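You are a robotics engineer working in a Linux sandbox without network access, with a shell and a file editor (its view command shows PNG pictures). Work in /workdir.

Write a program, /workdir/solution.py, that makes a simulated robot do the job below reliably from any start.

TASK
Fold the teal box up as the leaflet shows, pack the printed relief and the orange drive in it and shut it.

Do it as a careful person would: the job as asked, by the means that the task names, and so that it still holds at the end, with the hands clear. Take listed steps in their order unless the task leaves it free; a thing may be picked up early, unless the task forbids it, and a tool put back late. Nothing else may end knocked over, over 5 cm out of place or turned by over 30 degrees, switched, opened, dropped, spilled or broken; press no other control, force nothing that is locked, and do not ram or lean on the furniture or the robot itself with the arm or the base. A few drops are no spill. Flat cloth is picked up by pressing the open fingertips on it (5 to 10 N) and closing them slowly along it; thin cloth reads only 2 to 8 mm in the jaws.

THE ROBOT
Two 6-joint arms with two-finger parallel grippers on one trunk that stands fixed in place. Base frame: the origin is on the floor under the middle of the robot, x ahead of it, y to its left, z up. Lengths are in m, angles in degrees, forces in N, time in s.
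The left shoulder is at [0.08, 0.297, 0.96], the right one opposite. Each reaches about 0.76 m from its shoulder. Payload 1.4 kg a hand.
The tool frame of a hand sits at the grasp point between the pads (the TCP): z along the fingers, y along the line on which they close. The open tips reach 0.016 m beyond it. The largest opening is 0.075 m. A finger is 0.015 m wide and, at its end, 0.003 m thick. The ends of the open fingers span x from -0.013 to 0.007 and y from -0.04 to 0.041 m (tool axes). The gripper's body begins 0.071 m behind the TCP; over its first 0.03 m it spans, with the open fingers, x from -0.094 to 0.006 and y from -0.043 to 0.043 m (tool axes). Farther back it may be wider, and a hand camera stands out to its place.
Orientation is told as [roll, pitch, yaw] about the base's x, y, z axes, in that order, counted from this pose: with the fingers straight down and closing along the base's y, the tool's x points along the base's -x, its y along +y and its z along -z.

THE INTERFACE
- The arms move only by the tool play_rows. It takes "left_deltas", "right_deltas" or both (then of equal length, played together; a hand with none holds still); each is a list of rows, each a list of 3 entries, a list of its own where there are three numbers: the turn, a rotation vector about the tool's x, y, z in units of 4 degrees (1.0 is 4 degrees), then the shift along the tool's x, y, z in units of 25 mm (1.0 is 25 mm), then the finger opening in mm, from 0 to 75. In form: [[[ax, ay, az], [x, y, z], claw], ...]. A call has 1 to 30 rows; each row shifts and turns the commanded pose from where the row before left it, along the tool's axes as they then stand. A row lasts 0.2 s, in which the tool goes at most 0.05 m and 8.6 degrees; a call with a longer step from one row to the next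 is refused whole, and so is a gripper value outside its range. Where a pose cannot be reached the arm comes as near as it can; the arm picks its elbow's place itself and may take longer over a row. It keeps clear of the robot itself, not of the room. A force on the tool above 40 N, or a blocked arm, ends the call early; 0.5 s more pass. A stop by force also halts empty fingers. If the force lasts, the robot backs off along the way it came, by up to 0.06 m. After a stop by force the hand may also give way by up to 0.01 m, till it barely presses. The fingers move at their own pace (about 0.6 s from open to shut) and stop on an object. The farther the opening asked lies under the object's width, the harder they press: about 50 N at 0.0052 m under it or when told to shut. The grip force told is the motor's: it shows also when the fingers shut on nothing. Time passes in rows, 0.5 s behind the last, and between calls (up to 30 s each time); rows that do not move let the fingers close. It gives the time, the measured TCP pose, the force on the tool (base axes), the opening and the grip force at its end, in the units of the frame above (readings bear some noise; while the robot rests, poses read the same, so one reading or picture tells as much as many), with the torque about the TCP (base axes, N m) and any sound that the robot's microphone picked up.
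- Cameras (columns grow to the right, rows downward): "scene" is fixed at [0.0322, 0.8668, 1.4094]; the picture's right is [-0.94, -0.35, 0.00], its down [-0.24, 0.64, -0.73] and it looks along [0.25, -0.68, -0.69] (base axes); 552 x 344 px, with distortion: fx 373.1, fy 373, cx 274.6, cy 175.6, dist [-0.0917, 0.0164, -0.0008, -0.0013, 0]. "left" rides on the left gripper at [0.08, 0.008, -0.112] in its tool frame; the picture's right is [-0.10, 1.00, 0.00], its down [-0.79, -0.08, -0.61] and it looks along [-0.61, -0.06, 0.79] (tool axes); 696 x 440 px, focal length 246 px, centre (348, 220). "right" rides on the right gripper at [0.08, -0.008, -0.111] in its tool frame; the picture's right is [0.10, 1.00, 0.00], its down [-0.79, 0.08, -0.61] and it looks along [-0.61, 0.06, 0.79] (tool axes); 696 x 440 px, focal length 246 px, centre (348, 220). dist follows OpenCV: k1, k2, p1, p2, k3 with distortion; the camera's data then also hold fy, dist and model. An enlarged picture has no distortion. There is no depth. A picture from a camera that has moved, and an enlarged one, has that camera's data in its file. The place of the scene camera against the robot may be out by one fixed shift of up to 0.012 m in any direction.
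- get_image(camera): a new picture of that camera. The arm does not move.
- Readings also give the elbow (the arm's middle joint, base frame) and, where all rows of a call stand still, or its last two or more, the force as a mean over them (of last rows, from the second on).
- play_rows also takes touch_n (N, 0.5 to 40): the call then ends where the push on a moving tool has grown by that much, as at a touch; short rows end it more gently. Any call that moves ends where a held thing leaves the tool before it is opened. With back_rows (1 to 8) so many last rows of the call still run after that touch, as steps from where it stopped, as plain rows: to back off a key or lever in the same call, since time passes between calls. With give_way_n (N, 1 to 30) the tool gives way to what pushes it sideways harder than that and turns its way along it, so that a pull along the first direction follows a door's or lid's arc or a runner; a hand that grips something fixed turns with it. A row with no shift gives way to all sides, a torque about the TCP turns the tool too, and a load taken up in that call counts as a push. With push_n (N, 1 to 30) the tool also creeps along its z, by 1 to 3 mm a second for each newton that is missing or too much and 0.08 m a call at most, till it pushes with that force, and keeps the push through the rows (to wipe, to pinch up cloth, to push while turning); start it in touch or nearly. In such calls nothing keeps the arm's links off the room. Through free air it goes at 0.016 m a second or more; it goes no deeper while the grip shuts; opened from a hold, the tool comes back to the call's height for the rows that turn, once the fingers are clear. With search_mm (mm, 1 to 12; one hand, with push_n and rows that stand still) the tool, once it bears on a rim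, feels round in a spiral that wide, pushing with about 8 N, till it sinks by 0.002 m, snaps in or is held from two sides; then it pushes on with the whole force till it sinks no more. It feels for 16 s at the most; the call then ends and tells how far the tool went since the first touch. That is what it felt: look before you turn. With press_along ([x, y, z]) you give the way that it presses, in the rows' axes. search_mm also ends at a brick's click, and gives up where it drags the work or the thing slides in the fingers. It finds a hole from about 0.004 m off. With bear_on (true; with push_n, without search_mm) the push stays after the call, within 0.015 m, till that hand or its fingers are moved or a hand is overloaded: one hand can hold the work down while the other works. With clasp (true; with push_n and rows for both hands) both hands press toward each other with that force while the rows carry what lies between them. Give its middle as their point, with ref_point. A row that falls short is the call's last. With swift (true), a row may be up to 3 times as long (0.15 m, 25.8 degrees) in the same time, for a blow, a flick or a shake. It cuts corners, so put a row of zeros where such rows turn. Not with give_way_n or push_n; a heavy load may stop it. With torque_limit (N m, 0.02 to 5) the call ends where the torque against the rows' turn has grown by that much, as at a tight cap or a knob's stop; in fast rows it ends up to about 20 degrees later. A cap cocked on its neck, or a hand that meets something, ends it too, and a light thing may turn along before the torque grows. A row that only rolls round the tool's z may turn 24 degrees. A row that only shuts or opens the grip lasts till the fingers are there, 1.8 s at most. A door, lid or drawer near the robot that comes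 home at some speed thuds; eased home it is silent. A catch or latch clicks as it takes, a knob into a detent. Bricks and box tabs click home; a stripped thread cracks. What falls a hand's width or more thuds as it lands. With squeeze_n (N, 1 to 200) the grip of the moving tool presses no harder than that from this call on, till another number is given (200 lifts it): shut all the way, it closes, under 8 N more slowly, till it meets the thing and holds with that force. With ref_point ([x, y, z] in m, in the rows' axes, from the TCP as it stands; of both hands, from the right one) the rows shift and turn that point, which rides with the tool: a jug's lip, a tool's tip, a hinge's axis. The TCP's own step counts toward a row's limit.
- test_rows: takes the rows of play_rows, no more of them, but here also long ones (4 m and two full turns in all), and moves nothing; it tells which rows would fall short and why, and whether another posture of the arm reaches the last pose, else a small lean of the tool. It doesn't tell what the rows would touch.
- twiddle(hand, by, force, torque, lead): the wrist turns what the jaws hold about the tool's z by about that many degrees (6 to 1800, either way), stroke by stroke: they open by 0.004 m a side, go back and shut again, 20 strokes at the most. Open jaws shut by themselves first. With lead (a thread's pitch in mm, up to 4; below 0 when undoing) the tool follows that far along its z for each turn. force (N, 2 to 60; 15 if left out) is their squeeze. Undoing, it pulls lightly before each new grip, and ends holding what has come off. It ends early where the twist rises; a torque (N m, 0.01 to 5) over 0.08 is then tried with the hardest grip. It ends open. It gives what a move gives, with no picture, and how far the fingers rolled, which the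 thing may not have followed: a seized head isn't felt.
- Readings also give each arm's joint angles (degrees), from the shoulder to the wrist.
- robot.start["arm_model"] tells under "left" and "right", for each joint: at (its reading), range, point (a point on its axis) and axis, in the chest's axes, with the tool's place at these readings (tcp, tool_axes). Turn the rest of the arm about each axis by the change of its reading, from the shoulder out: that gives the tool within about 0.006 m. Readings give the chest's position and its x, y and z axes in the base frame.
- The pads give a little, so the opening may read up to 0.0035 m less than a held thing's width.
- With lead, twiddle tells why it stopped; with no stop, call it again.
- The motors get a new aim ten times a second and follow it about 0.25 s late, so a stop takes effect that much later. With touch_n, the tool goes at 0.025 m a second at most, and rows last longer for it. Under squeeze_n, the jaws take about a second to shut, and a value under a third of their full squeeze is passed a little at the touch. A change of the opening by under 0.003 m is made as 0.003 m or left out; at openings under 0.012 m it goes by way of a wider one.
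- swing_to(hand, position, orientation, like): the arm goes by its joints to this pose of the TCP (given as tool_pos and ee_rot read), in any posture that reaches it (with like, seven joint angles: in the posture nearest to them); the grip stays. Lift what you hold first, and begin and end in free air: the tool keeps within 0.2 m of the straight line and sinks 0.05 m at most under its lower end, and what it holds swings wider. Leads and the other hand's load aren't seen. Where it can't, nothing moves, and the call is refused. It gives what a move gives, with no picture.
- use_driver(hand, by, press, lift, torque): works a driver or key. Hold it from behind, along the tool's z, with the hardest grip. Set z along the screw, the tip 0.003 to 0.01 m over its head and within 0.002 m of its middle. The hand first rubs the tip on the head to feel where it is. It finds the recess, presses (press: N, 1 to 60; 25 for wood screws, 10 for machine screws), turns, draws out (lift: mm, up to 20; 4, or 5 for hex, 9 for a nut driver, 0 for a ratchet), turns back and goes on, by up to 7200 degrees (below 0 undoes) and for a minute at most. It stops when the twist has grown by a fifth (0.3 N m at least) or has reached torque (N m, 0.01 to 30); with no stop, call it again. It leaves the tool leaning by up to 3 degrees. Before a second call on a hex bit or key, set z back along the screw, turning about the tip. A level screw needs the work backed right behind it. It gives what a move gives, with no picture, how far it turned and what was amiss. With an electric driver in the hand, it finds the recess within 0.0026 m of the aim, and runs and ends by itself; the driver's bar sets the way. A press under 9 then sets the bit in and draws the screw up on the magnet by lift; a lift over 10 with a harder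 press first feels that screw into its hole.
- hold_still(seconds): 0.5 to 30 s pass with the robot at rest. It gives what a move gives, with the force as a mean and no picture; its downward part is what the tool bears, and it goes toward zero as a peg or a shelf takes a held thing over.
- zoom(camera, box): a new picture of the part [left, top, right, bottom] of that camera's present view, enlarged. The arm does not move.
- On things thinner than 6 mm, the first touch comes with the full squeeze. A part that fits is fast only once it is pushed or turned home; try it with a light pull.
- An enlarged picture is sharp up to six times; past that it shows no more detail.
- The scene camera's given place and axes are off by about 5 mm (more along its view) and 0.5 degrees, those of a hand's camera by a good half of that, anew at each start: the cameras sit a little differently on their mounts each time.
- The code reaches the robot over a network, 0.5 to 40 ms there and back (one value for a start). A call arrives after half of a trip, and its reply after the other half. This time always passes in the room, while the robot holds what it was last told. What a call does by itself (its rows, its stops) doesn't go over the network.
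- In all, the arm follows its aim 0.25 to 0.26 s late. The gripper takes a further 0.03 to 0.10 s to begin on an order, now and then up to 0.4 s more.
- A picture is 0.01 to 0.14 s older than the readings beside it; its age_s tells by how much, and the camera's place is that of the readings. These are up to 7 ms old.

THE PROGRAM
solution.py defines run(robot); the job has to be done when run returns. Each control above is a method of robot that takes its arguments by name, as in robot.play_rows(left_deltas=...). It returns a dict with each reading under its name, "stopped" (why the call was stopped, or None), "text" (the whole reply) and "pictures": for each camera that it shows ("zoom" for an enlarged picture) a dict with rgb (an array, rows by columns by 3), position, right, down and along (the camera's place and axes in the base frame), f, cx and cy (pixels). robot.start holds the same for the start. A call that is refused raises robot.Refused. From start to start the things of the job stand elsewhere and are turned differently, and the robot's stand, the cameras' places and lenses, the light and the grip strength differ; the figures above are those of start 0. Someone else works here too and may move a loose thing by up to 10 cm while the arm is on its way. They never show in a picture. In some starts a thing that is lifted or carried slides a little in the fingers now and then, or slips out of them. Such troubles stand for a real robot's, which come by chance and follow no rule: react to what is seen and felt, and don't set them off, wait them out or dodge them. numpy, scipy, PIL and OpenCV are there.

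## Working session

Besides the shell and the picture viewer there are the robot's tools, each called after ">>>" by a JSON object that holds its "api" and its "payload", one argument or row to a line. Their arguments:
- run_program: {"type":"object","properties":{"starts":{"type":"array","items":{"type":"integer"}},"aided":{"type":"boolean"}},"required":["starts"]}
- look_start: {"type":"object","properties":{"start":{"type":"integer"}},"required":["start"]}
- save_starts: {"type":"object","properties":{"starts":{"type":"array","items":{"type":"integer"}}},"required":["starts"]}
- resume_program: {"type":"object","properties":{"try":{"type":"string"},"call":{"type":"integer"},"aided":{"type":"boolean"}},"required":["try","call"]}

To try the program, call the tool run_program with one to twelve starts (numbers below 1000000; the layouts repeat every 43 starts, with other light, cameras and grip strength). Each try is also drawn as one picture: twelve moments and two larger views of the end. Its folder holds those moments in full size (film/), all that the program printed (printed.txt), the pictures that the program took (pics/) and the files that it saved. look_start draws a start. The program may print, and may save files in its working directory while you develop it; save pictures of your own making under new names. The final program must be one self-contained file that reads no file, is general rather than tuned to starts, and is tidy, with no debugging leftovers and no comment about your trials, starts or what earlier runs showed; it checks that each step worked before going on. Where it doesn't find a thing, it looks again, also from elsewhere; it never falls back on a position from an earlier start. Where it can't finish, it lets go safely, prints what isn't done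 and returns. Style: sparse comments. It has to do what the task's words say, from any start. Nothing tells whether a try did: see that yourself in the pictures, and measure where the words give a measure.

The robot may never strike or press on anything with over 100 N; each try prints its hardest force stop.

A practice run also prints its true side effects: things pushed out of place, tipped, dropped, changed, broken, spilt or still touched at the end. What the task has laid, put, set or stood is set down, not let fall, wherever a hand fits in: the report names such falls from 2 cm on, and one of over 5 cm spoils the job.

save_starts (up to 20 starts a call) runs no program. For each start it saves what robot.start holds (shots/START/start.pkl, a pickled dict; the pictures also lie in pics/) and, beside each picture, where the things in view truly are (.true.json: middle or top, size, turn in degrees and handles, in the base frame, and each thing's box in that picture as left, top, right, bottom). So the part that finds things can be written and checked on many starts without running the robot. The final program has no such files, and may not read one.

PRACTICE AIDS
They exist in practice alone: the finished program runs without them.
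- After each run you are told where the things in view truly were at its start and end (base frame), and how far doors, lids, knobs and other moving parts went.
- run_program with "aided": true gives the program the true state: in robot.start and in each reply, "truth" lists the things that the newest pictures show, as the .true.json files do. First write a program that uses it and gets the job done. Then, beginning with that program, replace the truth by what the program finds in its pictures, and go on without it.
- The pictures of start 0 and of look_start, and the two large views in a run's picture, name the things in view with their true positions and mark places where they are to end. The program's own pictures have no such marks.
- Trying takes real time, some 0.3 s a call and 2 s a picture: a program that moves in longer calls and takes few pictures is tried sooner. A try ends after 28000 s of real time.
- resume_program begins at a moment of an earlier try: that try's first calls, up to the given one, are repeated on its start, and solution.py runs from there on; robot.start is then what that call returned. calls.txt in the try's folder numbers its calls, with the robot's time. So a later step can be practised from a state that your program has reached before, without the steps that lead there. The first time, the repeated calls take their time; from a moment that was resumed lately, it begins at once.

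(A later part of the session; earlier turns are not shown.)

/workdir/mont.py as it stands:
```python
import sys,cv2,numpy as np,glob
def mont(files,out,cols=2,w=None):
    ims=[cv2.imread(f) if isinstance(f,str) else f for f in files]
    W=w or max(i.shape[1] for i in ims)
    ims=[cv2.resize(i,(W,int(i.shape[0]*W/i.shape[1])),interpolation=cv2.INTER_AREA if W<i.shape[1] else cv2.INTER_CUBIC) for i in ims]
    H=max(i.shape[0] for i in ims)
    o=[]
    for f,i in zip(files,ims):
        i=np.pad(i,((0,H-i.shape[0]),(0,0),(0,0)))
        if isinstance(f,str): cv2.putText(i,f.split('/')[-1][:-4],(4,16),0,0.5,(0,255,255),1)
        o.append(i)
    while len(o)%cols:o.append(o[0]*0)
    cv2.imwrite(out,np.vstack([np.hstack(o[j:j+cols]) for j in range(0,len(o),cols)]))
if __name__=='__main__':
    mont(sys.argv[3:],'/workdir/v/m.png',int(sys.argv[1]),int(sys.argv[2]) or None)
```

```bash
cd /workdir; cat src/i_lid.py; cat src/j_job.py; tail -60 runs/120_start3/log.txt
```

```text
from h_front import *


def on_lid(back, lid, r, off=1.5):
    """A point of the lid, r from its hinge and `off` outside its middle, across the back crease."""
    return [0, 1.5] + 43 * ray(back) + r * ray(back + lid) + off * ray(back + lid - 90)


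def ahead(p):
    """The same point across the front crease."""
    return np.array([-p[0] - 173.3, p[1]])


class Closer(Builder):
    """Swings the lid over and tucks its flap in."""

    def lid_needs(self):
        back, front = Crease(self, self.left, [42, 86.7], [0, 1], 1, 12), Crease(self, self.right, [-18, -86.6], [0, -1], -1, 20)
        return (self.need(self.left, [back.tips(215, 30, -36, 0), back.tips(-116, 107, -36, 0)]),
                self.need(self.right, [front.tips(-46, 110, 2, 65), front.tips(-20, 46, 0, 25, (0, -10))]))

    def steady(self):
        """Holds the box by its front wall, leaning out of the flap's way."""
        c = Crease(self, self.right, [-18, -86.6], [0, -1], -1, 10)
        self.lift(c.arm, 100)
        self.travel(c.arm, c.tips(60, 110, -35, 52))
        self.look(c.arm)
        self.go(c.arm, c.tips(-5, 70, -35, 0), c.tips(-5, 54, -35, 0))
        self.settle(c.arm)
        self.go(c.arm, *[c.tips(-5, 43, -35, 0, (0, -force)) for force in (0, 0, 2, 5, 10)], pace=4)
        self.note(c, 'steady')

    def behind_lid(self, u):
        """The back crease, with the hand leaning as far as it must to reach behind the open lid."""
        options = [Crease(self, self.left, [u, 86.7], [0, 1], 1, lean) for lean in (0, 6, 12, 18)]
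        return next((c for c in options if c.arm.margin(c.tips(235, 150, -15, 0), c.tips(245, 70, -28, 0)) > 0), options[-1])

    def raise_lid(self):
        """Lifts the lid by its flap until it stays off the table."""
        c, flap = self.behind_lid(0), self.angle('flap')

        def grip(t, r, gap, shut=None):
            roll = t + flap - 90
            return c.tips(*(on_lid(0.85 * t, 0.15 * t, 162.8, 0) + r * ray(t + flap) - gap / 2 * ray(roll)), roll, gap, shut=shut)

        self.travel(c.arm, grip(0, 85, 26))
        self.go(c.arm, grip(0, 42, 26))
        self.settle(c.arm)
        self.go(c.arm, grip(0, 16, 26), pace=12)
        self.go(c.arm, *[grip(0, 16, 3, 0)] * 4, squeeze_n=12)
        self.note(c, 'grip')
        self.go(c.arm, *[grip(t, 16, 3, 0) for t in (5, 10, 20, 30, 40, 50, 58, 65, 50, 40, 28)], pace=19)
        self.go(c.arm, *[grip(28, 16, 30)] * 3, grip(28, 55, 30), c.tips(190, 170, -10, 30))

    def swing_lid(self):
        """Pushes the lid over from behind, until the wings are between the sides."""
        c = self.behind_lid(42)
        lean = c.lean

        def behind(back, lid):
            c.lean = lean * np.clip((126 - back - lid) / 80, 0, 1)
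            return c.tips(*(on_lid(back, lid, 164, 4) - 30 * ray(max(back + lid, 59))), -36, 0)

        self.go(c.arm, c.tips(235, 150, -15, 0), c.tips(245, 70, -28, 0), c.tips(215, 30, -36, 0), behind(13, 0))
        self.go(c.arm, *[behind(*k) for k in ((22, 2), (30, 4), (42, 7), (54, 9), (66, 11), (78, 12), (90, 14), (91, 25), (91, 35))], pace=15)
        self.note(c, 'upright')
        self.go(c.arm, *[behind(91, lid) for lid in (45, 55, 63)], pace=15)
        self.note(c, 'swung')
        self.angles.update({'back': 91, 'lid': 63})

    def tuck(self):
        """The right hand takes the lid over and bends the flap in; the left one backs the box."""
        c, stop = Crease(self, self.right, [-18, -86.6], [0, -1], -1, 20), Crease(self, self.left, [-18, 86.7], [0, 1], 1)
        arm = c.arm

        def on(lid, up, roll, gap, force=0):
            return c.tips(*ahead(on_lid(90.5, lid, 141, 1.5 + up)), roll, gap, (0, -force))

        def astride(slope, flap, force=0, down=0):
            knee = on_lid(90.5, slope - 90.5, 162.8, 0)
            inner = ahead(knee - 22 * ray(slope) + 5.5 * ray(slope - 90))
            span = ahead(knee + 22 * ray(slope + flap) + 2.5 * ray(slope + flap - 90)) - inner
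            return c.tips(*inner, atan2(span[1], span[0]), norm(span), -force * ray(180 - slope) - [0, down])

        lid = min(self.angle('back', 'lid') - 91, 66)
        self.go(arm, on(lid, 16, -18, 65))
        self.look(arm, ('lid', 45, 80), span=20)
        self.go(arm, on(lid, 16, -18, 65), on(68, 0, -18, 65), pace=10)
        self.note(c, 'take')
        self.go(stop.arm, raised(stop.arm.goal, 15), stop.tips(45, 100, -30, 0), stop.tips(35, 30, -12, 0), stop.tips(25, 6, -12, 0))
        self.settle(stop.arm)
        self.go(stop.arm, stop.tips(6, 5, -12, 0), stop.tips(6, -3, -12, 0), *[stop.tips(6, -2, -12, 0, (0, -k)) for k in (3, 8, 15)], pace=5)
        self.note(stop, 'stop')
        self.go(arm, on(68, 2, 2, 65))
        with suppress(Trouble):
            self.look(arm, ('lid', 60, 78))
        rest = bent = min(self.angle('flap'), 70)
        self.go(arm, on(68, 2, 2, 65), astride(159, rest - 12))
        for flap, force in ((102, 4), (108, 5.5), (114, 7), (120, 8.5)):
            self.go(arm, *[astride(160, a, force * (a - rest) / (flap - rest)) for a in np.linspace(bent, flap, int((flap - bent) / 7) + 2)],
                    *[astride(slope, flap, force) for slope in (160, 163, 166, 169, 171)], squeeze_n=30)
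            self.note(c, 'tuck')
            for down in (3, 5.5):
                if arm.miss()[2] >= 6:
                    self.go(arm, *[astride(171, flap, force, down)] * 2)
                    self.note(c, 'down')
            if arm.miss()[2] < 6:
                self.go(arm, on(81, 4, -30, 40), on(82, 3, -15, 36), on(90, 2, 0, 30, 2), *[on(90, 0, 0, 30, 8)] * 3, pace=6)
                self.note(c, 'pressed')
                self.hold(8)
                break
            self.go(arm, astride(166, flap, force), astride(160, flap, force))
            bent = flap
        else:
            self.go(arm, astride(159, rest - 12), on(68, 2, 2, 65))
            self.angles['flap'] = 70
        self.go(stop.arm, stop.tips(8, 0, -12, 0), stop.tips(16, 5, -12, 0), stop.tips(50, 60, -12, 0), stop.tips(90, 130, -12, 0))
        self.go(arm, arm.goal, raised(arm.goal, 30), on(55, 25, -10, 65), pace=10)

    def shut(self):
        left, right = self.arms
        self.angles.setdefault('back', 0)
        if self.setbacks:
            self.travel(right, Crease(self, right, [-18, -86.6], [0, -1], -1, 10).tips(70, 120, -35, 52))
            shapes = combinations(back=range(0, 91, 10), lid=range(0, 97, 8))
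            self.look(right, [k for k in shapes if k['lid'] < k['back'] + 25], span=40)
        if self.angle('back', 'lid') < 70:
            self.stage(*self.lid_needs())
        for _ in range(5):
            slope = self.angle('back', 'lid')
            if slope > 174:
                return
            if slope < 125:
                self.steady()
                if slope < 5:
                    self.lift(left, 100)
                    self.travel(left, self.crease('flap')[0].tips(-45, 75, 0, 75))
                    self.look(left, ('flap', 30, 100))
                    self.raise_lid()
                    self.look(left, combinations(back=range(0, 45, 3), lid=(0, 6)))
                    if self.angle('back', 'lid') < 5:
                        self.lift(right, 100)
                        continue
                self.swing_lid()
                out = -self.box[:3, 1]
                self.go(right, right.goal, *[pose(k * out + h * Z) @ right.goal for k, h in ((10, 8), (50, 30), (60, 90))])
            self.tuck()
            self.hold(3)
            self.look(right, combinations(back=(78, 84, 89), lid=range(45, 97, 3)) + combinations(back=range(35, 75, 7), lid=range(35, 70, 7)))
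        raise Trouble('the lid does not stay shut')
from i_lid import *


class Job(Closer):

    def prepare(self):
        self.ground, self.views = None, []
        first = [self.picture(arm, self.robot.start['pictures'][arm.hand]) for arm in self.arms if not self.setbacks]
        views = self.find_box(*first[:1])
        self.park(self.right)
        self.calibrate(self.left, views)
        self.park(self.left)
        self.calibrate(self.right, [])
        self.survey()

    def fold_sides(self):
        names = ['side+', 'side-', 'wing+', 'wing-']
        for k, name in enumerate(names[:2]):
            if self.angle(name) < 78:
                self.stage(*map(self.flap_need, names[k:]), self.front_need(), within=None if self.angles else 10)
                self.park(self.right)
                self.raise_flap(name, 84, 82, 138, 8, 20)

    def tuck_ears(self):
        for sv, *how in ((1, 88, 163, 4), (-1, 80, 152, 3)):
            self.stage(self.ear_need(sv), self.ear_need(-1), self.front_need(), self.flap_need('top'))
            self.fold_ears(sv, *how)

    def build_front(self):
        self.lift(self.left, 120)
        self.park(self.left)
        self.search(self.things)
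        self.clear([self.box])
        self.stage(self.front_need())
        self.fold_front()

    def crease_lid(self):
        self.lift(self.right, 120)
        self.park(self.right)
        for name, *how in (('wing+', 88, 87, 161, 8), ('wing-', 88, 87, 163, 8), ('flap', 48, 48, 105, 2)):
            if self.angle(name) < how[0]:
                self.stage(self.flap_need(name), self.flap_need('wing-'), self.pack_need(), *self.lid_needs())
                self.raise_flap(name, *how)

    def slots(self):
        return [self.box @ pose([u, 4, 3], rot(Z, 90)) for u in (33, -33)]

    def pack_need(self):
        return self.need(self.right, [raised(self.grip(self.slots()[0], 35), h) for h in (0, 65)])

    def packed(self, thing):
        u, v, _ = np.abs(apply(inv(self.box), apply(thing.pose, thing.corners)) - [0, 5, 0]).max(0)
        return thing.boxed() and max(u, v) < 73

    def inspect(self):
        """Looks into the box from above."""
        arm = self.left
        self.lift(arm, 130)
        self.travel(arm, self.facing(arm, apply(self.box, [0, 25, 150]), -8), 75)
        self.look(arm)
        pic, inside = self.picture(arm), norm(Ground.GRID - self.box[:3, 3], axis=2) < 75
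        for thing in self.things:
            found = thing.find(pic, arm.eye(), inside, 3)
            self.note(None, thing, found)
            if found:
                thing.pose = found[2]
            elif thing.boxed():
                thing.pose = None
        self.park(arm)
        self.search([thing for thing in self.things if thing.pose is None])

    def pack(self):
        self.stage(self.pack_need(), *self.lid_needs())
        self.inspect()
        for _ in range(12):
            loose = [thing for thing in self.things if not self.packed(thing)]
            if not loose:
                return
            thing = min(loose, key=lambda thing: (not thing.boxed(), thing.pose[0, 3]))
            if not thing.boxed():
                self.locate(thing)
            free = [Q for Q in self.slots() if thing.distance(Q, self.others(thing)) > 3]
            if thing.boxed():
                free.sort(key=lambda Q: norm((Q - thing.pose)[:3, 3]))
                if not self.carry(thing, free[:1], (30, 25, 35), 12):
                    self.pull(thing, free)
            elif not self.carry(thing, free, (30, 35, 25, 40), 58):
                self.shift_aside(thing, [self.box])
                continue
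            self.lift(self.right, 120)
            self.park(self.right)
            self.inspect()
        raise Trouble('the things are not in the box')

    def recover(self):
        """Sets down what is held, and draws both hands back."""
        for arm in self.arms[::-1]:
            try:
                arm.goal = arm.tip(arm.meant)
                if arm is self.right and self.held and arm.opening > 45:
                    self.bring(*self.held, 62)
                    self.put(self.held[0])
                self.held = None
                away = max(arm.goal @ pose(-55 * Z), raised(arm.goal, 55), key=lambda T: min(arm.margin(T), 2))
                self.go(arm, *[aim(arm.goal, min(arm.opening + 8, 75))] * 2, away, pace=12)
                self.lift(arm, 150)
                self.park(arm)
            except Trouble as trouble:
                print('While drawing back:', trouble)

    def resume(self):
        """Finds the box again after a mishap."""
        if self.ground and 'back' not in self.angles:
            try:
                fit = self.overlook(120)
            except Trouble:
                self.find_box()
                fit = self.overlook(25)
            for name in [name for name in self.angles if name[-1] in '+-']:
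                if fit['share'] < 0.66 and (name[:4] == 'wing' or 'inner' not in self.angles):
                    fit = self.look(self.left, (name, 0, 110))

    def work(self):
        steps = [(self.prepare, 'find the box and the things'), (self.fold_sides, 'raise the sides'),
                 (self.tuck_ears, 'fold the ears in'), (self.build_front, 'roll the front wall over'),
                 (self.crease_lid, 'raise the wings and the flap'), (self.pack, 'pack the relief and the drive'),
                 (self.shut, 'shut the lid')]
        for k, (step, _) in enumerate(steps):
            for self.setbacks in range(8):
                try:
                    if self.setbacks:
                        self.resume()
                    step()
                    break
                except Trouble as trouble:
                    print('Trouble:', trouble)
                    self.recover()
            else:
                print('Not done:', '; '.join(words for _, words in steps[k:]))
                return
        for arm in self.arms:
            self.lift(arm, 130)
            self.park(arm)
        print('The box is folded, packed and shut.')


def run(robot):
    Job(robot).work()
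469 roll in [-37.7   5.2] out [ 8.1 28.8] F [ 0.6 -0.2 24.4] gap 51.5 6 w-=69
474 look l 121 0.95 [374.3 139.4  -0.4] [-2.7  4.4 -0.4] w-=33/36
479 sq in [-36.7   1. ] out [26.2 -0.2] F [ 1.4  0.7 21.3] gap 62.9 6 w-=40
480 roll in [-41.7   5.2] out [-3.5 25.2] F [ 0.5  1.6 25.2] gap 43.1 0 w-=99
481 over in [-40.7   5.5] out [-16.1  18.6] F [ 1.   0.3 25.2] gap 27.9 0 w-=127
486 look l 107 0.89 [374.3 139.9  -0.2] [-1.7  3.9 -0.2] w-=79/79
492 overfold in [-51.4   3. ] out [-16.9  10.9] F [-0.5  1.  22.7] gap 35.4 0 w-=149
497 look l 101 0.85 [372.6 139.9  -0.4] [-3.4  3.9 -0.4] w-=88/89
497 >> raise_flap flap t=783
501 look l 210 0.85 [374.3 140.7  -0.2] [-1.7  4.7 -0.2] fla=3/0
507 sq in [-17.2   2.8] out [33.1  1. ] F [ 0.3  5.7 25.2] gap 50.4 15 w-=89
508 roll in [-16.8   3.4] out [24.7 21.9] F [-1.4  6.3 24.9] gap 45.5 11 fla=39
512 look l 207 0.84 [374.  140.9  -0.3] [-2.   4.9 -0.3] fla=14/15
517 sq in [-35.1   2. ] out [32.   1.8] F [ 0.5  1.  21.9] gap 67.1 12 fla=16
518 roll in [-38.2   3.9] out [ 6.6 28.8] F [-1.   0.8 24.7] gap 51.3 0 fla=79
523 look l 206 0.83 [374.1 141.   -0.2] [-1.9  5.  -0.2] fla=42/42
528 sq in [-45.    1.7] out [16.6  0.3] F [ 0.5 -0.2 23.9] gap 61.6 2 fla=59
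529 roll in [-45.2   3.8] out [-5.2 25.1] F [-0.4  1.2 24.7] gap 45.3 0 fla=108
534 look l 203 0.83 [374.2 140.8  -0.2] [-1.8  4.8 -0.2] fla=60/59
534 >> pack t=835
538 look l 221 0.85 [373.5 141.   -0. ] [-2.5  5.  -0. ] 
540 spy relief None
540 spy drive None
546 spy drive 0.86 1.00 [ 589. -311.  158.] [0. 4. 1.]
546 >> take drive [ 590.9 -311.7  158. ] t=848
550 spy drive 0.88 1.00 [ 589. -312.  157.] [0. 3. 0.]
559 >> put [406.5 147.  -90. ] t=870
569 look l 223 0.86 [373.9 141.1   0.2] [-2.1  5.1  0.2] 
571 spy relief None
571 spy drive 0.81 1.00 [405. 138.  89.] [ 0.  3. -1.]
577 spy relief 0.91 1.00 [ 641. -113.   72.] [3. 5. 0.]
577 >> pull relief t=897
587 spy relief 0.96 1.00 [ 396. -197.   71.] [0. 5. 0.]
591 spy relief 0.96 1.00 [ 396. -197.   72.] [0. 5. 1.]
591 >> take relief [ 396.6 -195.1 -108. ] t=922
595 spy relief 0.97 1.00 [ 395. -194.   71.] [-1.  8.  0.]
604 >> put [340.9 147.  -89.8] t=942
614 look l 221 0.86 [373.3 141.    0.1] [-2.7  5.   0.1] 
616 spy relief 0.97 1.00 [338. 144.  90.] [-3.  4.  0.]
616 spy drive 0.81 1.00 [404. 139.  90.] [-1.  4.  0.]
618 >> shut t=962
618 >> steady t=962
622 look r 228 0.59 [375.6 143.9  -0.3] [-0.4  7.9 -0.3] 
626 steady in [-6.5 48.5] out [-6.5 48.5] F [-0.3  0.7 11.2] gap 0.0 28 fla=59 inn=95 top=84
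630 look l 195 0.79 [374.  140.4  -0.3] [-2.   4.4 -0.3] fla=60/59
630 >> raise_lid t=976
636 grip in [209.7  14. ] out [212.   12.7] F [-0.2  0.2  0.3] gap 2.6 15 inn=90 top=89
640 look l 251 0.82 [374.5 135.5  -0.8] [-2.5  3.5  0.2] bac=8/0 lid=3/-1 inn=96/89 top=83/90
640 >> swing_lid t=992
642 upright in [-71.9 153.7] out [-71.9 153.7] F [-1.1  1.  -0.1] gap 0.0 0 lid=32 inn=88 top=92
643 swung in [-117.1  107.1] out [-117.1  107.1] F [-0.2  0.9  1.2] gap 0.0 0 lid=61
644 >> tuck t=1004
647 look r 153 0.61 [378.1 132.4  -0.8] [2.1 6.4 0.2] lid=60/61 inn=96/88 top=83/92
648 take in [-44.8 103.5] out [16.5 82.3] F [-0.3  0.4  0. ] gap 64.9 0 lid=67 bac=91
652 stop in [ 8.2 -0.9] out [ 8.2 -0.9] F [ 0.3 -0.3 15.4] gap 0.0 0 
655 look r 142 0.56 [374.5 131.2  -1. ] [-1.5  5.2  0. ] lid=66/67 inn=96/88 top=83/92
657 tuck in [-38.5  78. ] out [-14.9  53.4] F [-0.1 -2.7  0.9] gap 34.1 1 fla=94 lid=83 be-=89 bac=86
658 pressed in [-39.2  78.7] out [-9.2 77.1] F [-1.9 -2.8 18. ] gap 30.1 0 fla=86 inn=86 top=93
664 look r 148 0.64 [373.8 133.1  -0.7] [-2.2  5.1  0.3] bac=91/86 lid=95/82 fla=58/86 inn=96/85 top=83/94
The box is folded, packed and shut.
```

```bash
cd /workdir; cat src/c_arm.py src/d_eyes.py
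```

```text
from b_world import *


class Stopped(Trouble):
    pass


def aim(T, gap=None, force=(0, 0, 0), off=0):
    """A waypoint for the fingertips' middle, with a force to exert `off` along the closing line."""
    force = np.asarray(force, float)
    return T, gap, np.r_[force, np.cross(off * T[:3, 1], force)]


def moved(M, point):
    T, gap, wrench = point if isinstance(point, tuple) else aim(point)
    return M @ T, gap, (wrench.reshape(2, 3) @ M[:3, :3].T).ravel()


class Arm:
    """Kinematics of one soft arm. Forces are exerted by commanding the joints' spring deflection."""
    JOINTS = [0, 1, 3, 4, 5, 6]
    STIFF = np.radians([80e3, 80e3, 80e3, 10e3, 10e3, 10e3])
    SAG = np.array([0, 65, 80, 280, 350, 0]) * 1e-6
    PLAY = np.array([0.14, 0.02, 0.02, 0.04, 0.07, 0.08])
    LAG = np.array([0.13, 0.35, 0.3, 0.22, 0.2, 0.22])
    MASS = np.array([1.3, 0.9, 0.45, 0.35, 0.7])
    STRETCH = 103
    TIP = pose([0, 0, 16])
    FINGER = np.array([(0, -6, 3), (27, -31, 6.5), (47, -49, 16), (60, -90, 27), (75, -90, 27)])

    def __init__(self, start, hand):
        model = start['arm_model'][hand]
        chest = pose(1000 * np.array(start['chest position']), np.array(start['chest axes']).T)
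        self.hand, self.side = hand, 1 if hand == 'left' else -1
        self.zero, self.range = np.array(model['at'])[self.JOINTS], np.array(model['range'], float)[self.JOINTS].T
        self.pivots = apply(chest, 1000 * np.array(model['point'])[self.JOINTS])
        self.axes = np.array([unit(chest[:3, :3] @ model['axis'][j]) for j in self.JOINTS])
        tool = Rotation.from_matrix(chest[:3, :3] @ np.array(model['tool_axes']).T).as_matrix()
        self.home = pose(apply(chest, 1000 * np.array(model['tcp'])), tool)
        self.error, self.base, self.fix = np.zeros(12), np.eye(4), np.eye(4)
        self.q, self.way, self.caution = self.zero.copy(), np.zeros(6), 0
        self.read(start)
        self.mount = inv(self.chain(self.q)[0]) @ Picture(start['pictures'][hand]).T
        self.gap = min(self.opening, 75)
        self.adopt()

    @property
    def limits(self):
        """The joints' ends as they read: a joint that reads low meets its end early."""
        error = 1.15 * self.error[:6]
        return self.range + [np.maximum(1 - error, 0), np.minimum(-1 - error, 0)]

    def chain(self, q):
        R, t, pivots, axes = np.eye(3), np.zeros(3), [], []
        for p, axis, angle in zip(self.pivots, self.axes, q - self.zero):
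            pivots.append(R @ p + t)
            axes.append(R @ axis)
            turn = rot(axis, angle)
            t, R = t + R @ (p - turn @ p), R @ turn
        return pose(t, R) @ self.home, np.array(pivots), np.array(axes)

    def inverse(self, T, q, bounds=(-180, 180), weight=3.5):
        """weight: how many mm of miss a degree of miss counts for."""
        for _ in range(50):
            F, P, A = self.chain(q)
            miss = np.r_[T[:3, 3] - F[:3, 3], weight * rotvec(T[:3, :3] @ F[:3, :3].T)]
            if norm(miss) < 0.01:
                break
            J = np.vstack([np.radians(np.cross(A, F[:3, 3] - P)).T, weight * A.T])
            for _ in range(2):
                d = np.linalg.solve(J.T @ J + 0.003 * np.eye(6), J.T @ miss)
                J[:, (q <= bounds[0]) & (d < 0) | (q >= bounds[1]) & (d > 0)] = 0
            last, q = q, np.clip(q + d * min(1, 23 / (np.abs(d).max() + 1e-9)), *bounds)
            if np.abs(q - last).max() < 1e-3:
                break
        return q, norm(miss)

    def read(self, reply):
        T = pose(1000 * np.array(reply[self.hand + '_tool_pos']), rpy(*reply[self.hand + '_ee_rot']))
        q = self.inverse(T, np.array(reply[self.hand + '_joint angles'])[self.JOINTS])[0]
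        self.way, self.q = np.clip(self.way + (q - self.q) / 0.2, -1, 1), q
        self.force = np.array(reply[self.hand + '_wrist_force'])
        self.opening, self.grip = 1000 * reply[self.hand + '_finger_gap'], reply[self.hand + '_grip_force']

    def adopt(self):
        """Takes the measured posture as the commanded one."""
        self.sent, self.meant = self.q.copy(), self.q.copy()
        self.wrench, self.trim, self.stretch = np.zeros(6), np.zeros(6), self.STRETCH
        self.goal = self.tip(self.meant)

    def weight(self, q):
        T, P, A = self.chain(q)
        centres = np.vstack([(P[1:5] + P[2:6]) / 2, P[5] + 40 * T[:3, 2]])
        moment = np.cumsum((centres * self.MASS[:, None])[::-1], 0)[::-1]
        lever = moment - np.cumsum(self.MASS[::-1])[::-1, None] * P[1:]
        return np.r_[0, (np.cross(lever, -9.81 * Z) * A[1:]).sum(1)]

    def bent(self):
        """The present posture with the links' give and the joints' play."""
        d = self.sent - self.q
        load = self.STIFF * np.sign(d) * np.maximum(np.abs(d) - self.LAG, 0)
        return self.q + self.SAG * (self.weight(self.q) - load) - self.PLAY * self.way

    def tip(self, q=None):
        q = self.bent() if q is None else q + self.SAG * self.weight(q)
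        return self.fix @ self.base @ self.chain(q + self.error[:6])[0] @ self.TIP

    def eye(self, q=None, error=None):
        q, error = self.bent() if q is None else q, self.error if error is None else error
        return self.base @ self.chain(q + error[:6])[0] @ self.mount @ shift(error[6:])

    def shape(self, gap):
        """Corners of the hand's convex parts, from the fingertips' middle."""
        rings = [[corners((x, 6), (s * gap / 2, s * (gap / 2 + thick)), (-h,)) for h, x, thick in self.FINGER] for s in (1, -1)]
        return [np.vstack(pair) for r in rings for pair in zip(r, r[1:])] + [corners((-94, 0), (-47, 47), (-125, -78))]

    def clearance(self, T, gap, P):
        """How far the hand and its camera stay from these points."""
        Q = apply(inv(T), P)
        x, y, h = Q[:, 0], np.abs(Q[:, 1]) - gap / 2, -Q[:, 2]
        back, thick = [np.interp(h, self.FINGER[:, 0], self.FINGER[:, k]) for k in (1, 2)]
        fingers = np.max([-h, 0.75 * (back - x), x - 6, -y, y - thick], 0)
        return min(fingers.min(), norm(Q - [80, 0, -128], axis=1).min() - 26)

    def joints(self, T, near, weight=3.5):
        offset = self.error[:6] + self.SAG * self.weight(near)
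        bounds = self.limits + offset + [[1, 1, 16, 1, 1, 1], [-1] * 6]
        q, miss = self.inverse(inv(self.fix @ self.base) @ T @ inv(self.TIP), near + offset, bounds, weight)
        return q - self.error[:6] - self.SAG * self.weight(q), miss

    def bearing(self, p):
        return atan2(*(p - self.pivots[0])[1::-1])

    def bias(self, q, wrench):
        F, P, A = self.chain(q + self.error[:6])
        J = np.cross(A, (F @ self.TIP)[:3, 3] - P)
        bias = (J @ wrench[:3] + A @ wrench[3:]) * (1 / self.STIFF + self.SAG)
        return bias * min(1, self.stretch / (norm(np.radians(bias) @ J) + 1e-9))

    def leeway(self, q):
        """How far the camera and the wrist stay from the robot's shelf, the arm's foot and the trunk."""
        F, P, _ = self.chain(q)
        x, y, z = apply(F, self.mount[:3, 3])
        shelf, foot = np.hypot(max(x - 162, 0), max(z - 852, 0)), np.hypot(x - 70, y - self.pivots[0, 1])
        return min(shelf - 25, foot - 98, P[3:, 0].min() - 229) - self.caution

    def posture(self, T, wrench=np.zeros(6)):
        """Joint angles for a pose, and their margin to the limits and the trunk (below zero if out of reach)."""
        turn = self.zero[0] + self.axes[0, 2] * (self.bearing(T[:3, 3]) - self.bearing(self.home[:3, 3]))
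        for roll in (0, -85, 85):
            q, miss = self.joints(T, np.array([turn, 55, 80, 35, 90, roll]))
            if miss < 0.1:
                sent = q + self.bias(q, wrench)
                return q, min(*(sent - self.limits[0]), *(self.limits[1] - sent), q[2] - 28, self.leeway(q), self.leeway(sent))
        return q, -miss

    def margin(self, *points):
        return min(self.posture(*(p[::2] if isinstance(p, tuple) else (p,)))[1] for p in points)

    def command(self, T, gap, wrench):
        """Joint command for a waypoint, with a lead against the joints' friction. At a limit, the tilt yields."""
        q, miss = self.joints(T, self.meant)
        if miss > 0.1:
            q, miss = self.joints(T, self.meant, 0.4)
        if miss > 8:
            raise Stopped('the %s hand cannot reach there' % self.hand)
        if np.abs(q - self.meant).max() > 1e-3:
            self.trim = (self.LAG + self.PLAY) * np.tanh((q - self.meant) / 0.15)
        self.meant, self.goal, self.gap, self.wrench = q, T, gap, wrench
        sent, bias = q + self.trim, self.bias(q, wrench)
        share = next((k for k in (1, 0.9, 0.8, 0.7, 0.6) if self.leeway(sent + k * bias) > min(self.leeway(sent) - 1, 0)), 0.5)
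        return np.r_[np.clip(sent + share * bias, *self.limits), gap]

    def step(self, q0, q1):
        return unshift(inv(self.chain(q0[:6])[0]) @ self.chain(q1[:6])[0])

    def miss(self):
        return (self.tip() - self.goal)[:3, 3]


class Mover:
    """Plays waypoints on the robot and keeps the arms' state."""

    def __init__(self, robot):
        self.robot = robot
        self.left, self.right = self.arms = Arm(robot.start, 'left'), Arm(robot.start, 'right')
        self.clicks, self.held, self.setbacks = 0, None, 0

    def other(self, arm):
        return self.right if arm is self.left else self.left

    def call(self, name, **arguments):
        try:
            reply = getattr(self.robot, name)(**arguments)
        except self.robot.Refused as refusal:
            raise Stopped('a call was refused: %s' % refusal)
        if 'left_tool_pos' in reply:
            for arm in self.arms:
                arm.read(reply)
        self.clicks += str(reply.get('heard')).count('click')
        return reply

    def hold(self, seconds):
        self.call('hold_still', seconds=seconds)

    def send(self, arm, plan, **options):
        """Plays joint commands, cut into rows that keep within the limits of a row."""
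        way = [np.r_[arm.sent, plan[0][6]]]
        for command in plan:
            s = arm.step(way[-1], command)
            way += list(np.linspace(way[-1], command, int(max(norm(s[:3]) / 46, norm(s[3:]) / 8)) + 2)[1:])
        steps = [(arm.step(a, b), float(np.clip(b[6], 0, 75))) for a, b in zip(way, way[1:31])]
        rows = [[(s[3:] / 4).tolist(), (s[:3] / 25).tolist(), gap] for s, gap in steps]
        reply = self.call('play_rows', **{arm.hand + '_deltas': rows}, **options)
        arm.sent, rest = way[len(rows)][:6], way[len(rows) + 1:]
        stop = reply.get('stopped') or ('out of reach' if 'out of reach' in reply.get('text', '') else '')
        row = re.search(r'row (\d+).*left the tool', stop)
        if row and not self.held:
            # Card that slips out from between the pads ends the call too, and takes the other hand's push away.
            other, rest = self.other(arm), way[min(int(row[1]) + 1, len(way) - 1):]
            push, arm.sent, other.sent = np.linspace(other.q, other.sent, 4)[1:], arm.q.copy(), other.q.copy()
            if other.wrench.any():
                self.send(other, [np.r_[q, other.gap] for q in push])
        elif stop:
            if stop == 'out of reach':
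                arm.caution = min(arm.caution + 4, 12)
            for halted in self.arms if reply.get('stopped') else [arm]:
                halted.adopt()
            raise Stopped('a move was cut short: %s' % stop)
        if rest:
            self.send(arm, rest, **options)

    def go(self, arm, *way, pace=35, **options):
        """Moves along straight lines through the waypoints, at most `pace` mm a row."""
        plan = []
        for point in way:
            T, gap, wrench = point if isinstance(point, tuple) else aim(point)
            T0, gap0, wrench0 = arm.goal, arm.gap, arm.wrench
            gap = gap0 if gap is None else gap
            d = unshift(inv(T0) @ T)
            n = int(max(norm(d[:3]) / pace, norm(d[3:]) / 7, norm((wrench - wrench0)[:3]) / 5) - 1e-6) + 1
            for t in np.arange(1, n + 1) / n:
                plan.append(arm.command(mix(T0, T, t), gap0 + t * (gap - gap0), wrench0 + t * (wrench - wrench0)))
        self.send(arm, plan, **options)

    def route(self, arm, T):
        """Poses on the way to T by the joints, never lower than the lower end."""
        q0, q1 = arm.meant, arm.posture(T)[0]
        fine = [arm.tip(q) for q in np.linspace(q0, q1, int(np.abs(q1 - q0).max() / 1.5) + 2)]
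        floor, way = min(fine[0][2, 3], T[2, 3]), [fine[0]]
        for P, after in zip(fine[1:], fine[2:]):
            d = unshift(inv(way[-1]) @ after)
            if norm(d[:3]) > 38 or norm(d[3:]) > 6.9:
                way.append(raised(P, max(floor - P[2, 3], 0)))
        return way[1:] + [T]

    def travel(self, arm, point, gap=None):
        T, gap = point[:2] if isinstance(point, tuple) else (point, gap)
        self.go(arm, *[aim(P, gap) for P in self.route(arm, T)], pace=44)
        self.resync(arm)

    def resync(self, arm):
        """In free air: mends the record of the command where a stop has changed it."""
        if np.abs(arm.q + arm.LAG * arm.way - arm.sent).max() > 1.3:
            goal, gap = arm.goal, arm.gap
            arm.adopt()
            arm.sent = arm.q + arm.LAG * arm.way
            self.go(arm, aim(goal, gap))

    def settle(self, arm, within=1.5):
        """In free air: trims the command until the tips are where they should be."""
        self.resync(arm)
        for _ in range(2):
            if norm(arm.miss()) > within:
                arm.trim = np.clip(arm.trim + 0.8 * (arm.meant - arm.q + arm.PLAY * arm.way), -1.1, 1.1)
                self.send(arm, [np.r_[np.clip(arm.meant + arm.trim, *arm.limits), arm.gap]])
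from c_arm import *


class Watcher(Mover):
    """Keeps the box's place and hinge angles up to date from the hand cameras."""

    def __init__(self, robot):
        super().__init__(robot)
        self.box, self.angles, self.ground, self.views = None, {}, None, []

    def picture(self, arm, data=None):
        if not data:
            self.hold(0.5)
            data = self.call('get_image', camera=arm.hand)['pictures'][arm.hand]
        pic = Picture(data)
        for part in arm.shape(arm.opening):
            pic.hide(inv(arm.TIP) @ arm.mount, part)
        if self.ground is None:
            self.views.append((pic, arm, arm.bent()))
        else:
            # Beyond the table's edge, grey is the floor and not a part of the robot.
            pixels = np.dstack(np.indices(pic.shown.shape)[::-1])
            pic.clear[(pic.lift(arm.eye(), pixels, TABLE)[..., 0] < self.ground.edge + 10) & (pic.shown > 0)] = 1
        return pic

    def look(self, arm, options=({},), span=15):
        """options: (hinge, low, high), or a list of possible angles for the hinges that may have moved far."""
        if len(options) == 3:
            options = [{options[0]: a} for a in np.arange(options[1], options[2] + 1, 3)]
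        fits = []
        for span in (span, 40, 120):
            pic = self.picture(arm)
            fit = CARD.track(pic, inv(self.box) @ arm.eye(), self.angles, options, span)
            if fit['count'] >= 35 and fit['share'] >= (0.45 if fit['count'] > 90 else 0.55):
                fits.append(fit)
                if fit['share'] > 0.66 or 'inner' in self.angles:
                    break
        if not fits:
            raise Trouble('the box is not where it was expected')
        fit = max(fits, key=lambda fit: fit['share'])
        seen = arm.eye() @ inv(fit['T'])
        self.box = planar(*flat(seen))
        arm.fix = self.box @ inv(seen)
        arm.goal = arm.tip(arm.meant)
        self.angles = {k: a if 'ear' in k else max(a, 0) for k, a in fit['angles'].items()}
        return fit

    def facing(self, arm, p, lean=0, turn=0, roll=0):
        """A pose with the fingers down at p, leaning away from the arm's foot."""
        return pose(p, rot(Z, arm.bearing(p)) @ rpy(roll, -lean, 0) @ rot(Z, turn))

    def overlook(self, span):
        self.travel(self.left, self.facing(self.left, apply(self.box, [0, 60, 130])), 75)
        return self.look(self.left, span=span)

    def park(self, arm):
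        self.travel(arm, self.facing(arm, np.array([290, 430 * arm.side, TABLE + 190])), 75)

    def sight(self, arm, yaws, pic=None):
        """Finds the box anywhere in this hand's picture."""
        pic = pic or self.picture(arm)
        guesses = [inv(B) @ arm.eye() for B in CARD.search(pic, arm.eye(), yaws, self.angles)]
        if self.ground:
            fits, least = [CARD.track(pic, T, self.angles, span=60) for T in guesses], 0.6
        else:
            fits, least = [CARD.refine(pic, T, {}, {}, (16, 12, 9, 6, 4, 3, 2, 2), (40, 40, 30, 5, 5, 8)) for T in guesses], 0.7
        return max((f for f in fits if f['count'] > 70 and f['share'] > least), key=lambda f: f['count'], default=None)

    def find_box(self, pic=None):
        arm = self.left
        yaws, spots = np.arange(-180, 180, 4), [(420, 220), (330, 30), (340, 360), (340, 190)]
        fit = self.sight(arm, yaws, pic)
        while not fit:
            if not spots:
                raise Trouble('the box is not to be seen')
            self.travel(arm, pose([*spots.pop(), TABLE + 260], rpy(0, -8, 0)), 75)
            fit = self.sight(arm, yaws)
        self.box = planar(*flat(arm.eye() @ inv(fit['T'])))
        return [(arm.bent(), fit)]

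    def calibrate(self, arm, views):
        """Finds the arm's joint and camera errors from views of the flat blank."""
        spots = apply(self.box, [[0, v, 0] for v in range(-60, 200, 20)])
        spot = spots[norm(spots[:, :2] - [380, 170 * arm.side], axis=1).argmin()]
        foot, known = arm.pivots[0] * [1, 1, 0], self.box
        out = unit(spot * [1, 1, 0] - foot)
        for back, height, lean, turn, roll in ((50, 150, 8, 0, 0), (120, 160, 5, 55, 0), (80, 105, 20, 20, -25),
                                               (80, 105, 20, -20, 25), (120, 125, 12, -55, 0)):
            for r in np.arange(min((spot - foot) @ out - back, 370 / max(out[0], 0.8)), 150, -10):
                T = self.facing(arm, foot + r * out + (TABLE + height) * Z, lean, turn, roll)
                if arm.margin(T) > 6:
                    self.travel(arm, T, 75)
                    fit = self.sight(arm, flat(self.box)[2] + np.arange(-12, 13, 3))
                    if fit:
                        views.append((arm.bent(), fit))
                        known = self.adjust(arm, views, known)
                    break
        if len(views) < 3:
            raise Trouble('the %s hand cannot see the box' % arm.hand)
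        if arm is self.left:
            self.box = planar(*flat(known))
        arm.base = self.box @ inv(known)
        arm.goal = arm.tip(arm.meant)

    def adjust(self, arm, views, box):
        """Fits the arm's errors and the box's place, as this arm would read it, to the views."""
        spread = np.array([1, 1, 1, 2.5, 2.5, 2.5, 2, 2, 3, 0.25, 0.25, 0.25, 99, 99, 3, 0.4, 0.4, 99])
        level = planar(*flat(box))
        roots = [np.linalg.cholesky(fit['H'] + 1e-6 * np.eye(6)).T / np.sqrt(fit['count']) / 0.2 for _, fit in views]

        def residuals(x):
            into = inv(level @ shift(x[12:]))
            misfit = [root @ unshift(into @ arm.eye(q, x[:12]) @ inv(fit['T'])) for root, (q, fit) in zip(roots, views)]
            return np.r_[np.ravel(misfit), x / spread]

        x = least_squares(residuals, np.r_[arm.error, np.zeros(6)], loss='soft_l1', f_scale=3).x
        arm.error = x[:12]
        arm.goal = arm.tip(arm.meant)
        return level @ shift(x[12:])

    def angle(self, *names):
        return sum(self.angles.get(name, 0) for name in names)


class Crease:
    """Hand poses in the plane across a crease: s runs outward from it, z up from the table."""

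    def __init__(self, job, arm, at, way, flip, lean=0, room=56):
        self.job, self.arm, self.origin, self.way = job, arm, np.r_[at, 0.0], np.r_[way, 0.0]
        self.flip, self.lean, self.room, self.lead = flip, lean, room, np.zeros(2)

    def tips(self, s, z, roll, gap, force=(0, 0), outer=False, shut=None):
        """Puts the inner (or outer) fingertip at s, z; a positive roll lifts the outer one."""
        across = self.way * cos(roll) + Z * sin(roll)
        R = frame(self.way * sin(roll) - Z * cos(roll), self.flip * np.cross(Z, self.way)) @ rot(Y, -self.lean)
        half = -gap / 2 if outer else gap / 2
        T = self.job.box @ pose(self.origin + s * self.way + z * Z + half * across, R)
        push = self.job.box[:3, :3] @ (force[0] * self.way + force[1] * Z)
        return aim(T, gap if shut is None else shut, push, -half * np.sign(R[:, 1] @ across))

    def where(self):
        """Measured (s, z) of the inner and the outer fingertip."""
        T = inv(self.job.box) @ self.arm.tip()
        half = T[:3, 1] * np.sign(T[:3, 1] @ self.way) * self.arm.opening / 2
        return (T[:3, 3] - self.origin + [-half, half]) @ np.c_[self.way, Z]
```

```bash
cd /workdir; grep -H -E "^[0-9]+ (tuck|down|pressed) " runs/120_start*/log.txt runs/119_start*/log.txt | cut -c1-150 | sed 's/runs.//; s/.log.txt//'; grep -H -E "look r.*bac=.*lid=" runs/120_start*/log.txt runs/119_start*/log.txt| sed 's/runs.//; s/.log.txt//' | cut -c1-150; cat pic.py | head -30
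```

```text
120_start1:824 tuck in [-37.   73.4] out [-13.1  48.9] F [ 0.2 -2.7  1.5] gap 34.2 0 be-=89 bac=86 lid=84 be+=89 fla=93
120_start1:825 pressed in [-33.3  51.9] out [-3.  51.7] F [ 0.2 -0.1 10.1] gap 30.3 0 lid=93 fla=86
120_start10:748 tuck in [-36.7  75.4] out [-11.6  50.1] F [-0.2 -3.   1.1] gap 35.6 1 fla=90 lid=85 bac=86
120_start10:749 pressed in [-30.6  49.1] out [-1.2 48.9] F [0.3 1.1 8.9] gap 29.4 0 fla=86 lid=94
120_start11:739 tuck in [-38.2  76.3] out [-13.4  51.4] F [ 0.5 -2.6  1.1] gap 35.2 1 lid=80 fla=101
120_start11:740 pressed in [-32.4  50.8] out [-2.1 50.6] F [0.5 0.8 7.8] gap 30.3 0 bac=89 lid=91 fla=89
120_start16:924 tuck in [-35.7  75. ] out [-11.8  50.6] F [ 0.9 -2.1  1.1] gap 34.2 0 bac=88 lid=82 fla=97
120_start16:925 pressed in [-27.7  47.4] out [ 1.6 47.3] F [1.1 0.3 7.9] gap 29.3 0 lid=93 fla=86
120_start17:765 tuck in [-35.8  74.8] out [-10.7  49.5] F [-0.1 -2.3  0.8] gap 35.6 0 bac=88 lid=83 fla=94
120_start17:766 pressed in [-27.7  48.8] out [ 1.7 48.8] F [ 0.2 -0.1  7.8] gap 29.4 0 be-=90 lid=94 fla=86
120_start21:1062 tuck in [-37.6  73.8] out [-12.7  48.6] F [-1.1 -3.3  2.7] gap 35.5 1 be-=89 bac=86 lid=86 fla=94
120_start21:1063 pressed in [-33.9  51. ] out [-4.3 50.8] F [-0.6 -0.1  9.2] gap 29.6 0 lid=93 fla=86
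120_start25:747 tuck in [-37.8  75.2] out [-13.2  49.9] F [ 0.1 -2.   0.6] gap 35.2 0 be-=89 lid=85 fla=92 bac=86
120_start25:748 pressed in [-30.3  44.6] out [-1.1 44.5] F [0.4 0.7 8.1] gap 29.2 1 lid=94 fla=85 bac=88
120_start3:657 tuck in [-38.5  78. ] out [-14.9  53.4] F [-0.1 -2.7  0.9] gap 34.1 1 fla=94 lid=83 be-=89 bac=86
120_start3:658 pressed in [-39.2  78.7] out [-9.2 77.1] F [-1.9 -2.8 18. ] gap 30.1 0 fla=86 inn=86 top=93
120_start4:722 tuck in [-38.4  74.4] out [-13.4  48.9] F [-0.2 -2.7  0.8] gap 35.7 1 bac=86 lid=85 be+=89 fla=96
120_start4:723 pressed in [-33.4  53. ] out [-4.4 52.8] F [-1.5  0.  10.4] gap 29.0 0 top=92 lid=93 fla=86
120_start5:638 tuck in [-37.4  75.5] out [-13.4  50.9] F [-0.7 -3.2  1.4] gap 34.3 1 be-=90 bac=86 lid=85 fla=95
120_start5:639 pressed in [-32.9  53.9] out [-3.  53.7] F [-0.2 -0.3 11.5] gap 29.9 0 lid=93 fla=86
120_start8:761 tuck in [-36.8  74.6] out [-12.5  50. ] F [ 0.1 -2.9  1.5] gap 34.6 1 be+=89 bac=86 be-=89 lid=86 fla=94
120_start8:762 pressed in [-31.2  52.1] out [-1.8 51.9] F [ 0.5 -0.2 11.1] gap 29.4 0 lid=93 fla=86
119_start0:759 tuck in [-37.  70.] out [-12.8  45.8] F [-0.6 -3.6  1.7] gap 34.3 1 lid=83 fla=103
119_start0:760 pressed in [-34.1  48.2] out [-4.  48.2] F [-0.7  0.   9.7] gap 30.1 0 bac=87 be+=89 be-=89 lid=93 fla=86
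119_start12:763 tuck in [-37.3  74.3] out [-12.3  49.2] F [ 0.3 -2.9  1.4] gap 35.4 1 bac=88 lid=84 fla=97
119_start12:764 pressed in [-32.2  51.7] out [-3.  51.5] F [ 0.1  0.6 10.8] gap 29.2 0 be-=89 be+=89 lid=93 fla=86
119_start19:778 tuck in [-35.8  74.7] out [-11.9  50.5] F [-0.2 -2.9  0.1] gap 34.0 0 bac=86 be-=89 be+=89 lid=84 fla=91
119_start19:779 pressed in [-28.6  48.3] out [ 0.4 48.3] F [1.3 0.1 9.2] gap 29.0 0 top=90 lid=93 fla=85
119_start2:646 tuck in [-39.   73.5] out [-14.3  48.1] F [-1.1 -4.   2.6] gap 35.4 0 bac=88 lid=84 fla=101
119_start2:647 pressed in [-33.1  51.9] out [-3.9 51.7] F [-0.4 -0.5 11.3] gap 29.2 0 be-=89 be+=89 lid=93 fla=86
119_start22:744 tuck in [-37.2  72.7] out [-13.2  48.3] F [ 0.  -3.6  2. ] gap 34.2 1 lid=82 fla=107
119_start22:745 pressed in [-33.8  52.1] out [-5. 52.] F [ 0.3  0.1 10.9] gap 28.8 0 be-=89 bac=87 be+=89 lid=93 fla=86
119_start25:793 tuck in [-38.4  80. ] out [-15.4  56.1] F [-0.5 -2.2  0.2] gap 33.2 1 be-=89 lid=83 fla=96 bac=86
119_start25:795 tuck in [-39.7  84.2] out [-18.1  58.9] F [ 0.4 -3.7  1.5] gap 33.2 1 fla=101
119_start25:797 tuck in [-42.9  84.2] out [-24.5  60. ] F [ 0.5 -3.3  1. ] gap 30.4 1 fla=115
119_start25:799 tuck in [-45.6  87.6] out [-28.7  62.4] F [ 0.1 -2.8  0.7] gap 30.4 0 lid=81 fla=123
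119_start25:821 tuck in [-41.   83.9] out [-16.4  58.1] F [ 0.6 -0.8  0.5] gap 35.6 0 lid=83 fla=104
119_start25:823 tuck in [-41.6  85.5] out [-20.4  60.5] F [-0.2 -1.4  0.6] gap 32.8 1 fla=112
119_start25:825 tuck in [-42.5  85. ] out [-24.3  61.2] F [ 0.7 -2.7  1.7] gap 30.0 1 fla=121
119_start25:827 tuck in [-49.6  93.3] out [-33.9  68.7] F [ 0.6 -0.7  0.3] gap 29.2 1 lid=76 fla=131
119_start25:886 tuck in [-43.7  86.9] out [-21.1  61. ] F [-0.6 -0.3  1.8] gap 34.4 0 lid=49 bac=72
119_start25:888 tuck in [-47.3  92. ] out [-28.5  67.1] F [-0.1  1.2  0.3] gap 31.2 0 
119_start25:890 tuck in [-49.5  96.1] out [-32.4  70. ] F [-0.1  0.   0.8] gap 31.2 0 
119_start25:892 tuck in [-52.9 101.8] out [-39.   77.1] F [0.3 0.5 1.5] gap 28.4 0 
119_start9:695 tuck in [-38.4  74.6] out [-14.6  49.9] F [-1.2 -3.3  2.7] gap 34.3 1 be-=90 bac=86 lid=86 be+=90 fla=100
119_start9:696 pressed in [-34.4  54.1] out [-5.7 53.7] F [ 0.6  0.2 13. ] gap 28.7 0 lid=93 fla=86
120_start1:831 look r 178 0.79 [393.8 166.9   4.4] [8.8 6.9 0.4] bac=88/87 lid=96/93 be+=97/89 fla=53/86 top=83/92 inn=96/88
120_start10:755 look r 140 0.75 [381.6 127.8  -2. ] [4.6 0.8 0. ] bac=90/87 lid=96/94 inn=96/88 top=83/92 fla=53/85
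120_start11:746 look r 163 0.91 [405.  116.7  -0.8] [ 1.  -1.3  0.2] bac=90/87 lid=94/93 be-=98/90 top=83/92 inn=96/87 fla=59/86
120_start16:931 look r 122 0.90 [370.9 139.4   0.3] [-17.1   1.4  -0.7] bac=91/87 lid=96/94 fla=54/86
120_start17:772 look r 139 0.81 [401.6 129.8   1.6] [-3.4  1.8  0.6] bac=91/87 lid=96/94 top=83/92 inn=96/88 be-=98/90 fla=53/86
120_start21:1069 look r 139 0.61 [381.7  99.6   1.7] [-10.3  -2.4  -0.3] bac=86/87 lid=97/93 fla=55/86
120_start25:754 look r 183 0.95 [381.7 148.5   2. ] [12.7 -0.5  1. ] bac=84/87 lid=98/95 fla=57/84 top=83/94 inn=96/85
120_start3:664 look r 148 0.64 [373.8 133.1  -0.7] [-2.2  5.1  0.3] bac=91/86 lid=95/82 fla=58/86 inn=96/85 top=83/94
120_start4:729 look r 127 0.77 [389.7 129.5   0.7] [-11.3   2.5   0.7] bac=92/87 lid=96/93 top=83/92 inn=96/88 be+=95/89 fla=52/85
120_start5:645 look r 157 0.79 [360.6 123.4   2.3] [-21.4  -0.6   0.3] bac=91/87 lid=96/93 top=83/91 inn=96/88 fla=56/86
120_start8:768 look r 192 0.83 [393.8 136.7  -0.5] [-5.2  0.7  0.5] bac=89/87 lid=96/93 be+=98/89 top=83/92 inn=96/87 fla=54/86
119_start0:766 look r 151 0.89 [379.5 122.3  -0.1] [ 4.5 -0.7 -0.1] bac=91/87 lid=93/93 be+=98/89 top=83/95 inn=96/85 fla=56/85
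119_start12:770 look r 157 0.76 [370.6 124.1   0.7] [12.6  3.1  0.7] bac=90/87 lid=97/93 top=83/91 inn=96/88 be+=95/89 fla=56/86
119_start19:785 look r 152 0.72 [375.2 147.5   1.6] [-10.8   2.5   0.6] bac=91/87 lid=95/94 be-=98/89 top=83/90 be+=97/89 inn=96/90 fla=54/85
119_start2:653 look r 172 0.79 [383.5 121.6  -3.3] [ 1.5 -0.4  0.7] bac=90/87 lid=95/93 top=83/92 inn=96/88 be-=95/89 be+=99/89 fla=58/86
119_start22:751 look r 197 0.78 [382.2 123.8  -2.6] [14.2 -7.2 -0.6] bac=85/87 lid=95/93 top=83/92 inn=96/87 fla=60/86
119_start25:808 look r 112 0.60 [395.7 128.5  -0.3] [12.7 -0.5  0.7] bac=82/77 lid=56/62 be-=94/89 fla=54/69 top=83/91 inn=96/88
119_start25:834 look r 108 0.57 [395.3 130.1  -0.2] [13.3  0.1  0.8] bac=76/76 lid=63/61 be-=94/89 fla=58/75 top=83/91 inn=96/88
119_start25:858 look r 253 0.67 [395.1 111.6  -0.5] [13.1  2.6  0.5] bac=54/52 lid=43/45 fla=59/75 top=83/91 inn=96/88
119_start25:899 look r 165 0.62 [414.6 121.5 -25.8] [9.6 2.5 1.2] bac=84/51 lid=95/47 fla=58/75 top=83/94 inn=96/85
119_start5:776 look r 233 0.58 [373.3 140.4   0.9] [-19.7   2.4  -0.1] bac=0/0 lid=1/0 top=83/94 inn=96/85
119_start5:793 look r 227 0.59 [372.7 139.4   0.8] [-20.3   1.4  -0.2] bac=1/0 lid=0/-0 top=83/94 inn=96/85
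119_start9:702 look r 116 0.99 [403.3 134.2  -5.6] [13.3  5.2  1.4] bac=89/87 lid=96/93 be-=98/89 top=83/95 inn=96/84 be+=98/89 fla=55/86
import sys,glob,os
from mont import mont
def pics(run,st):
    d=glob.glob('/workdir/runs/%03d_start%d'%(run,st))[0]
    calls=[int(l.split()[0]) for l in open(d+'/calls.txt') if l.split() and l.split()[-1] in('get_image','zoom')]
    fs=sorted((f for f in glob.glob(d+'/pics/*.png') if not os.path.basename(f).startswith('000')),key=lambda f:int(os.path.basename(f).split('_')[0]))
    return dict(zip(calls[::-1],fs[::-1]))
if __name__=='__main__':
    if os.path.exists('/workdir/v/m.png'): os.remove('/workdir/v/m.png')
    m=pics(int(sys.argv[1]),int(sys.argv[2]));ns=list(map(int,sys.argv[3:]))
    mont([m[n] for n in ns],'/workdir/v/m.png',min(3,len(ns)),480 if len(ns)>2 else 696)
```

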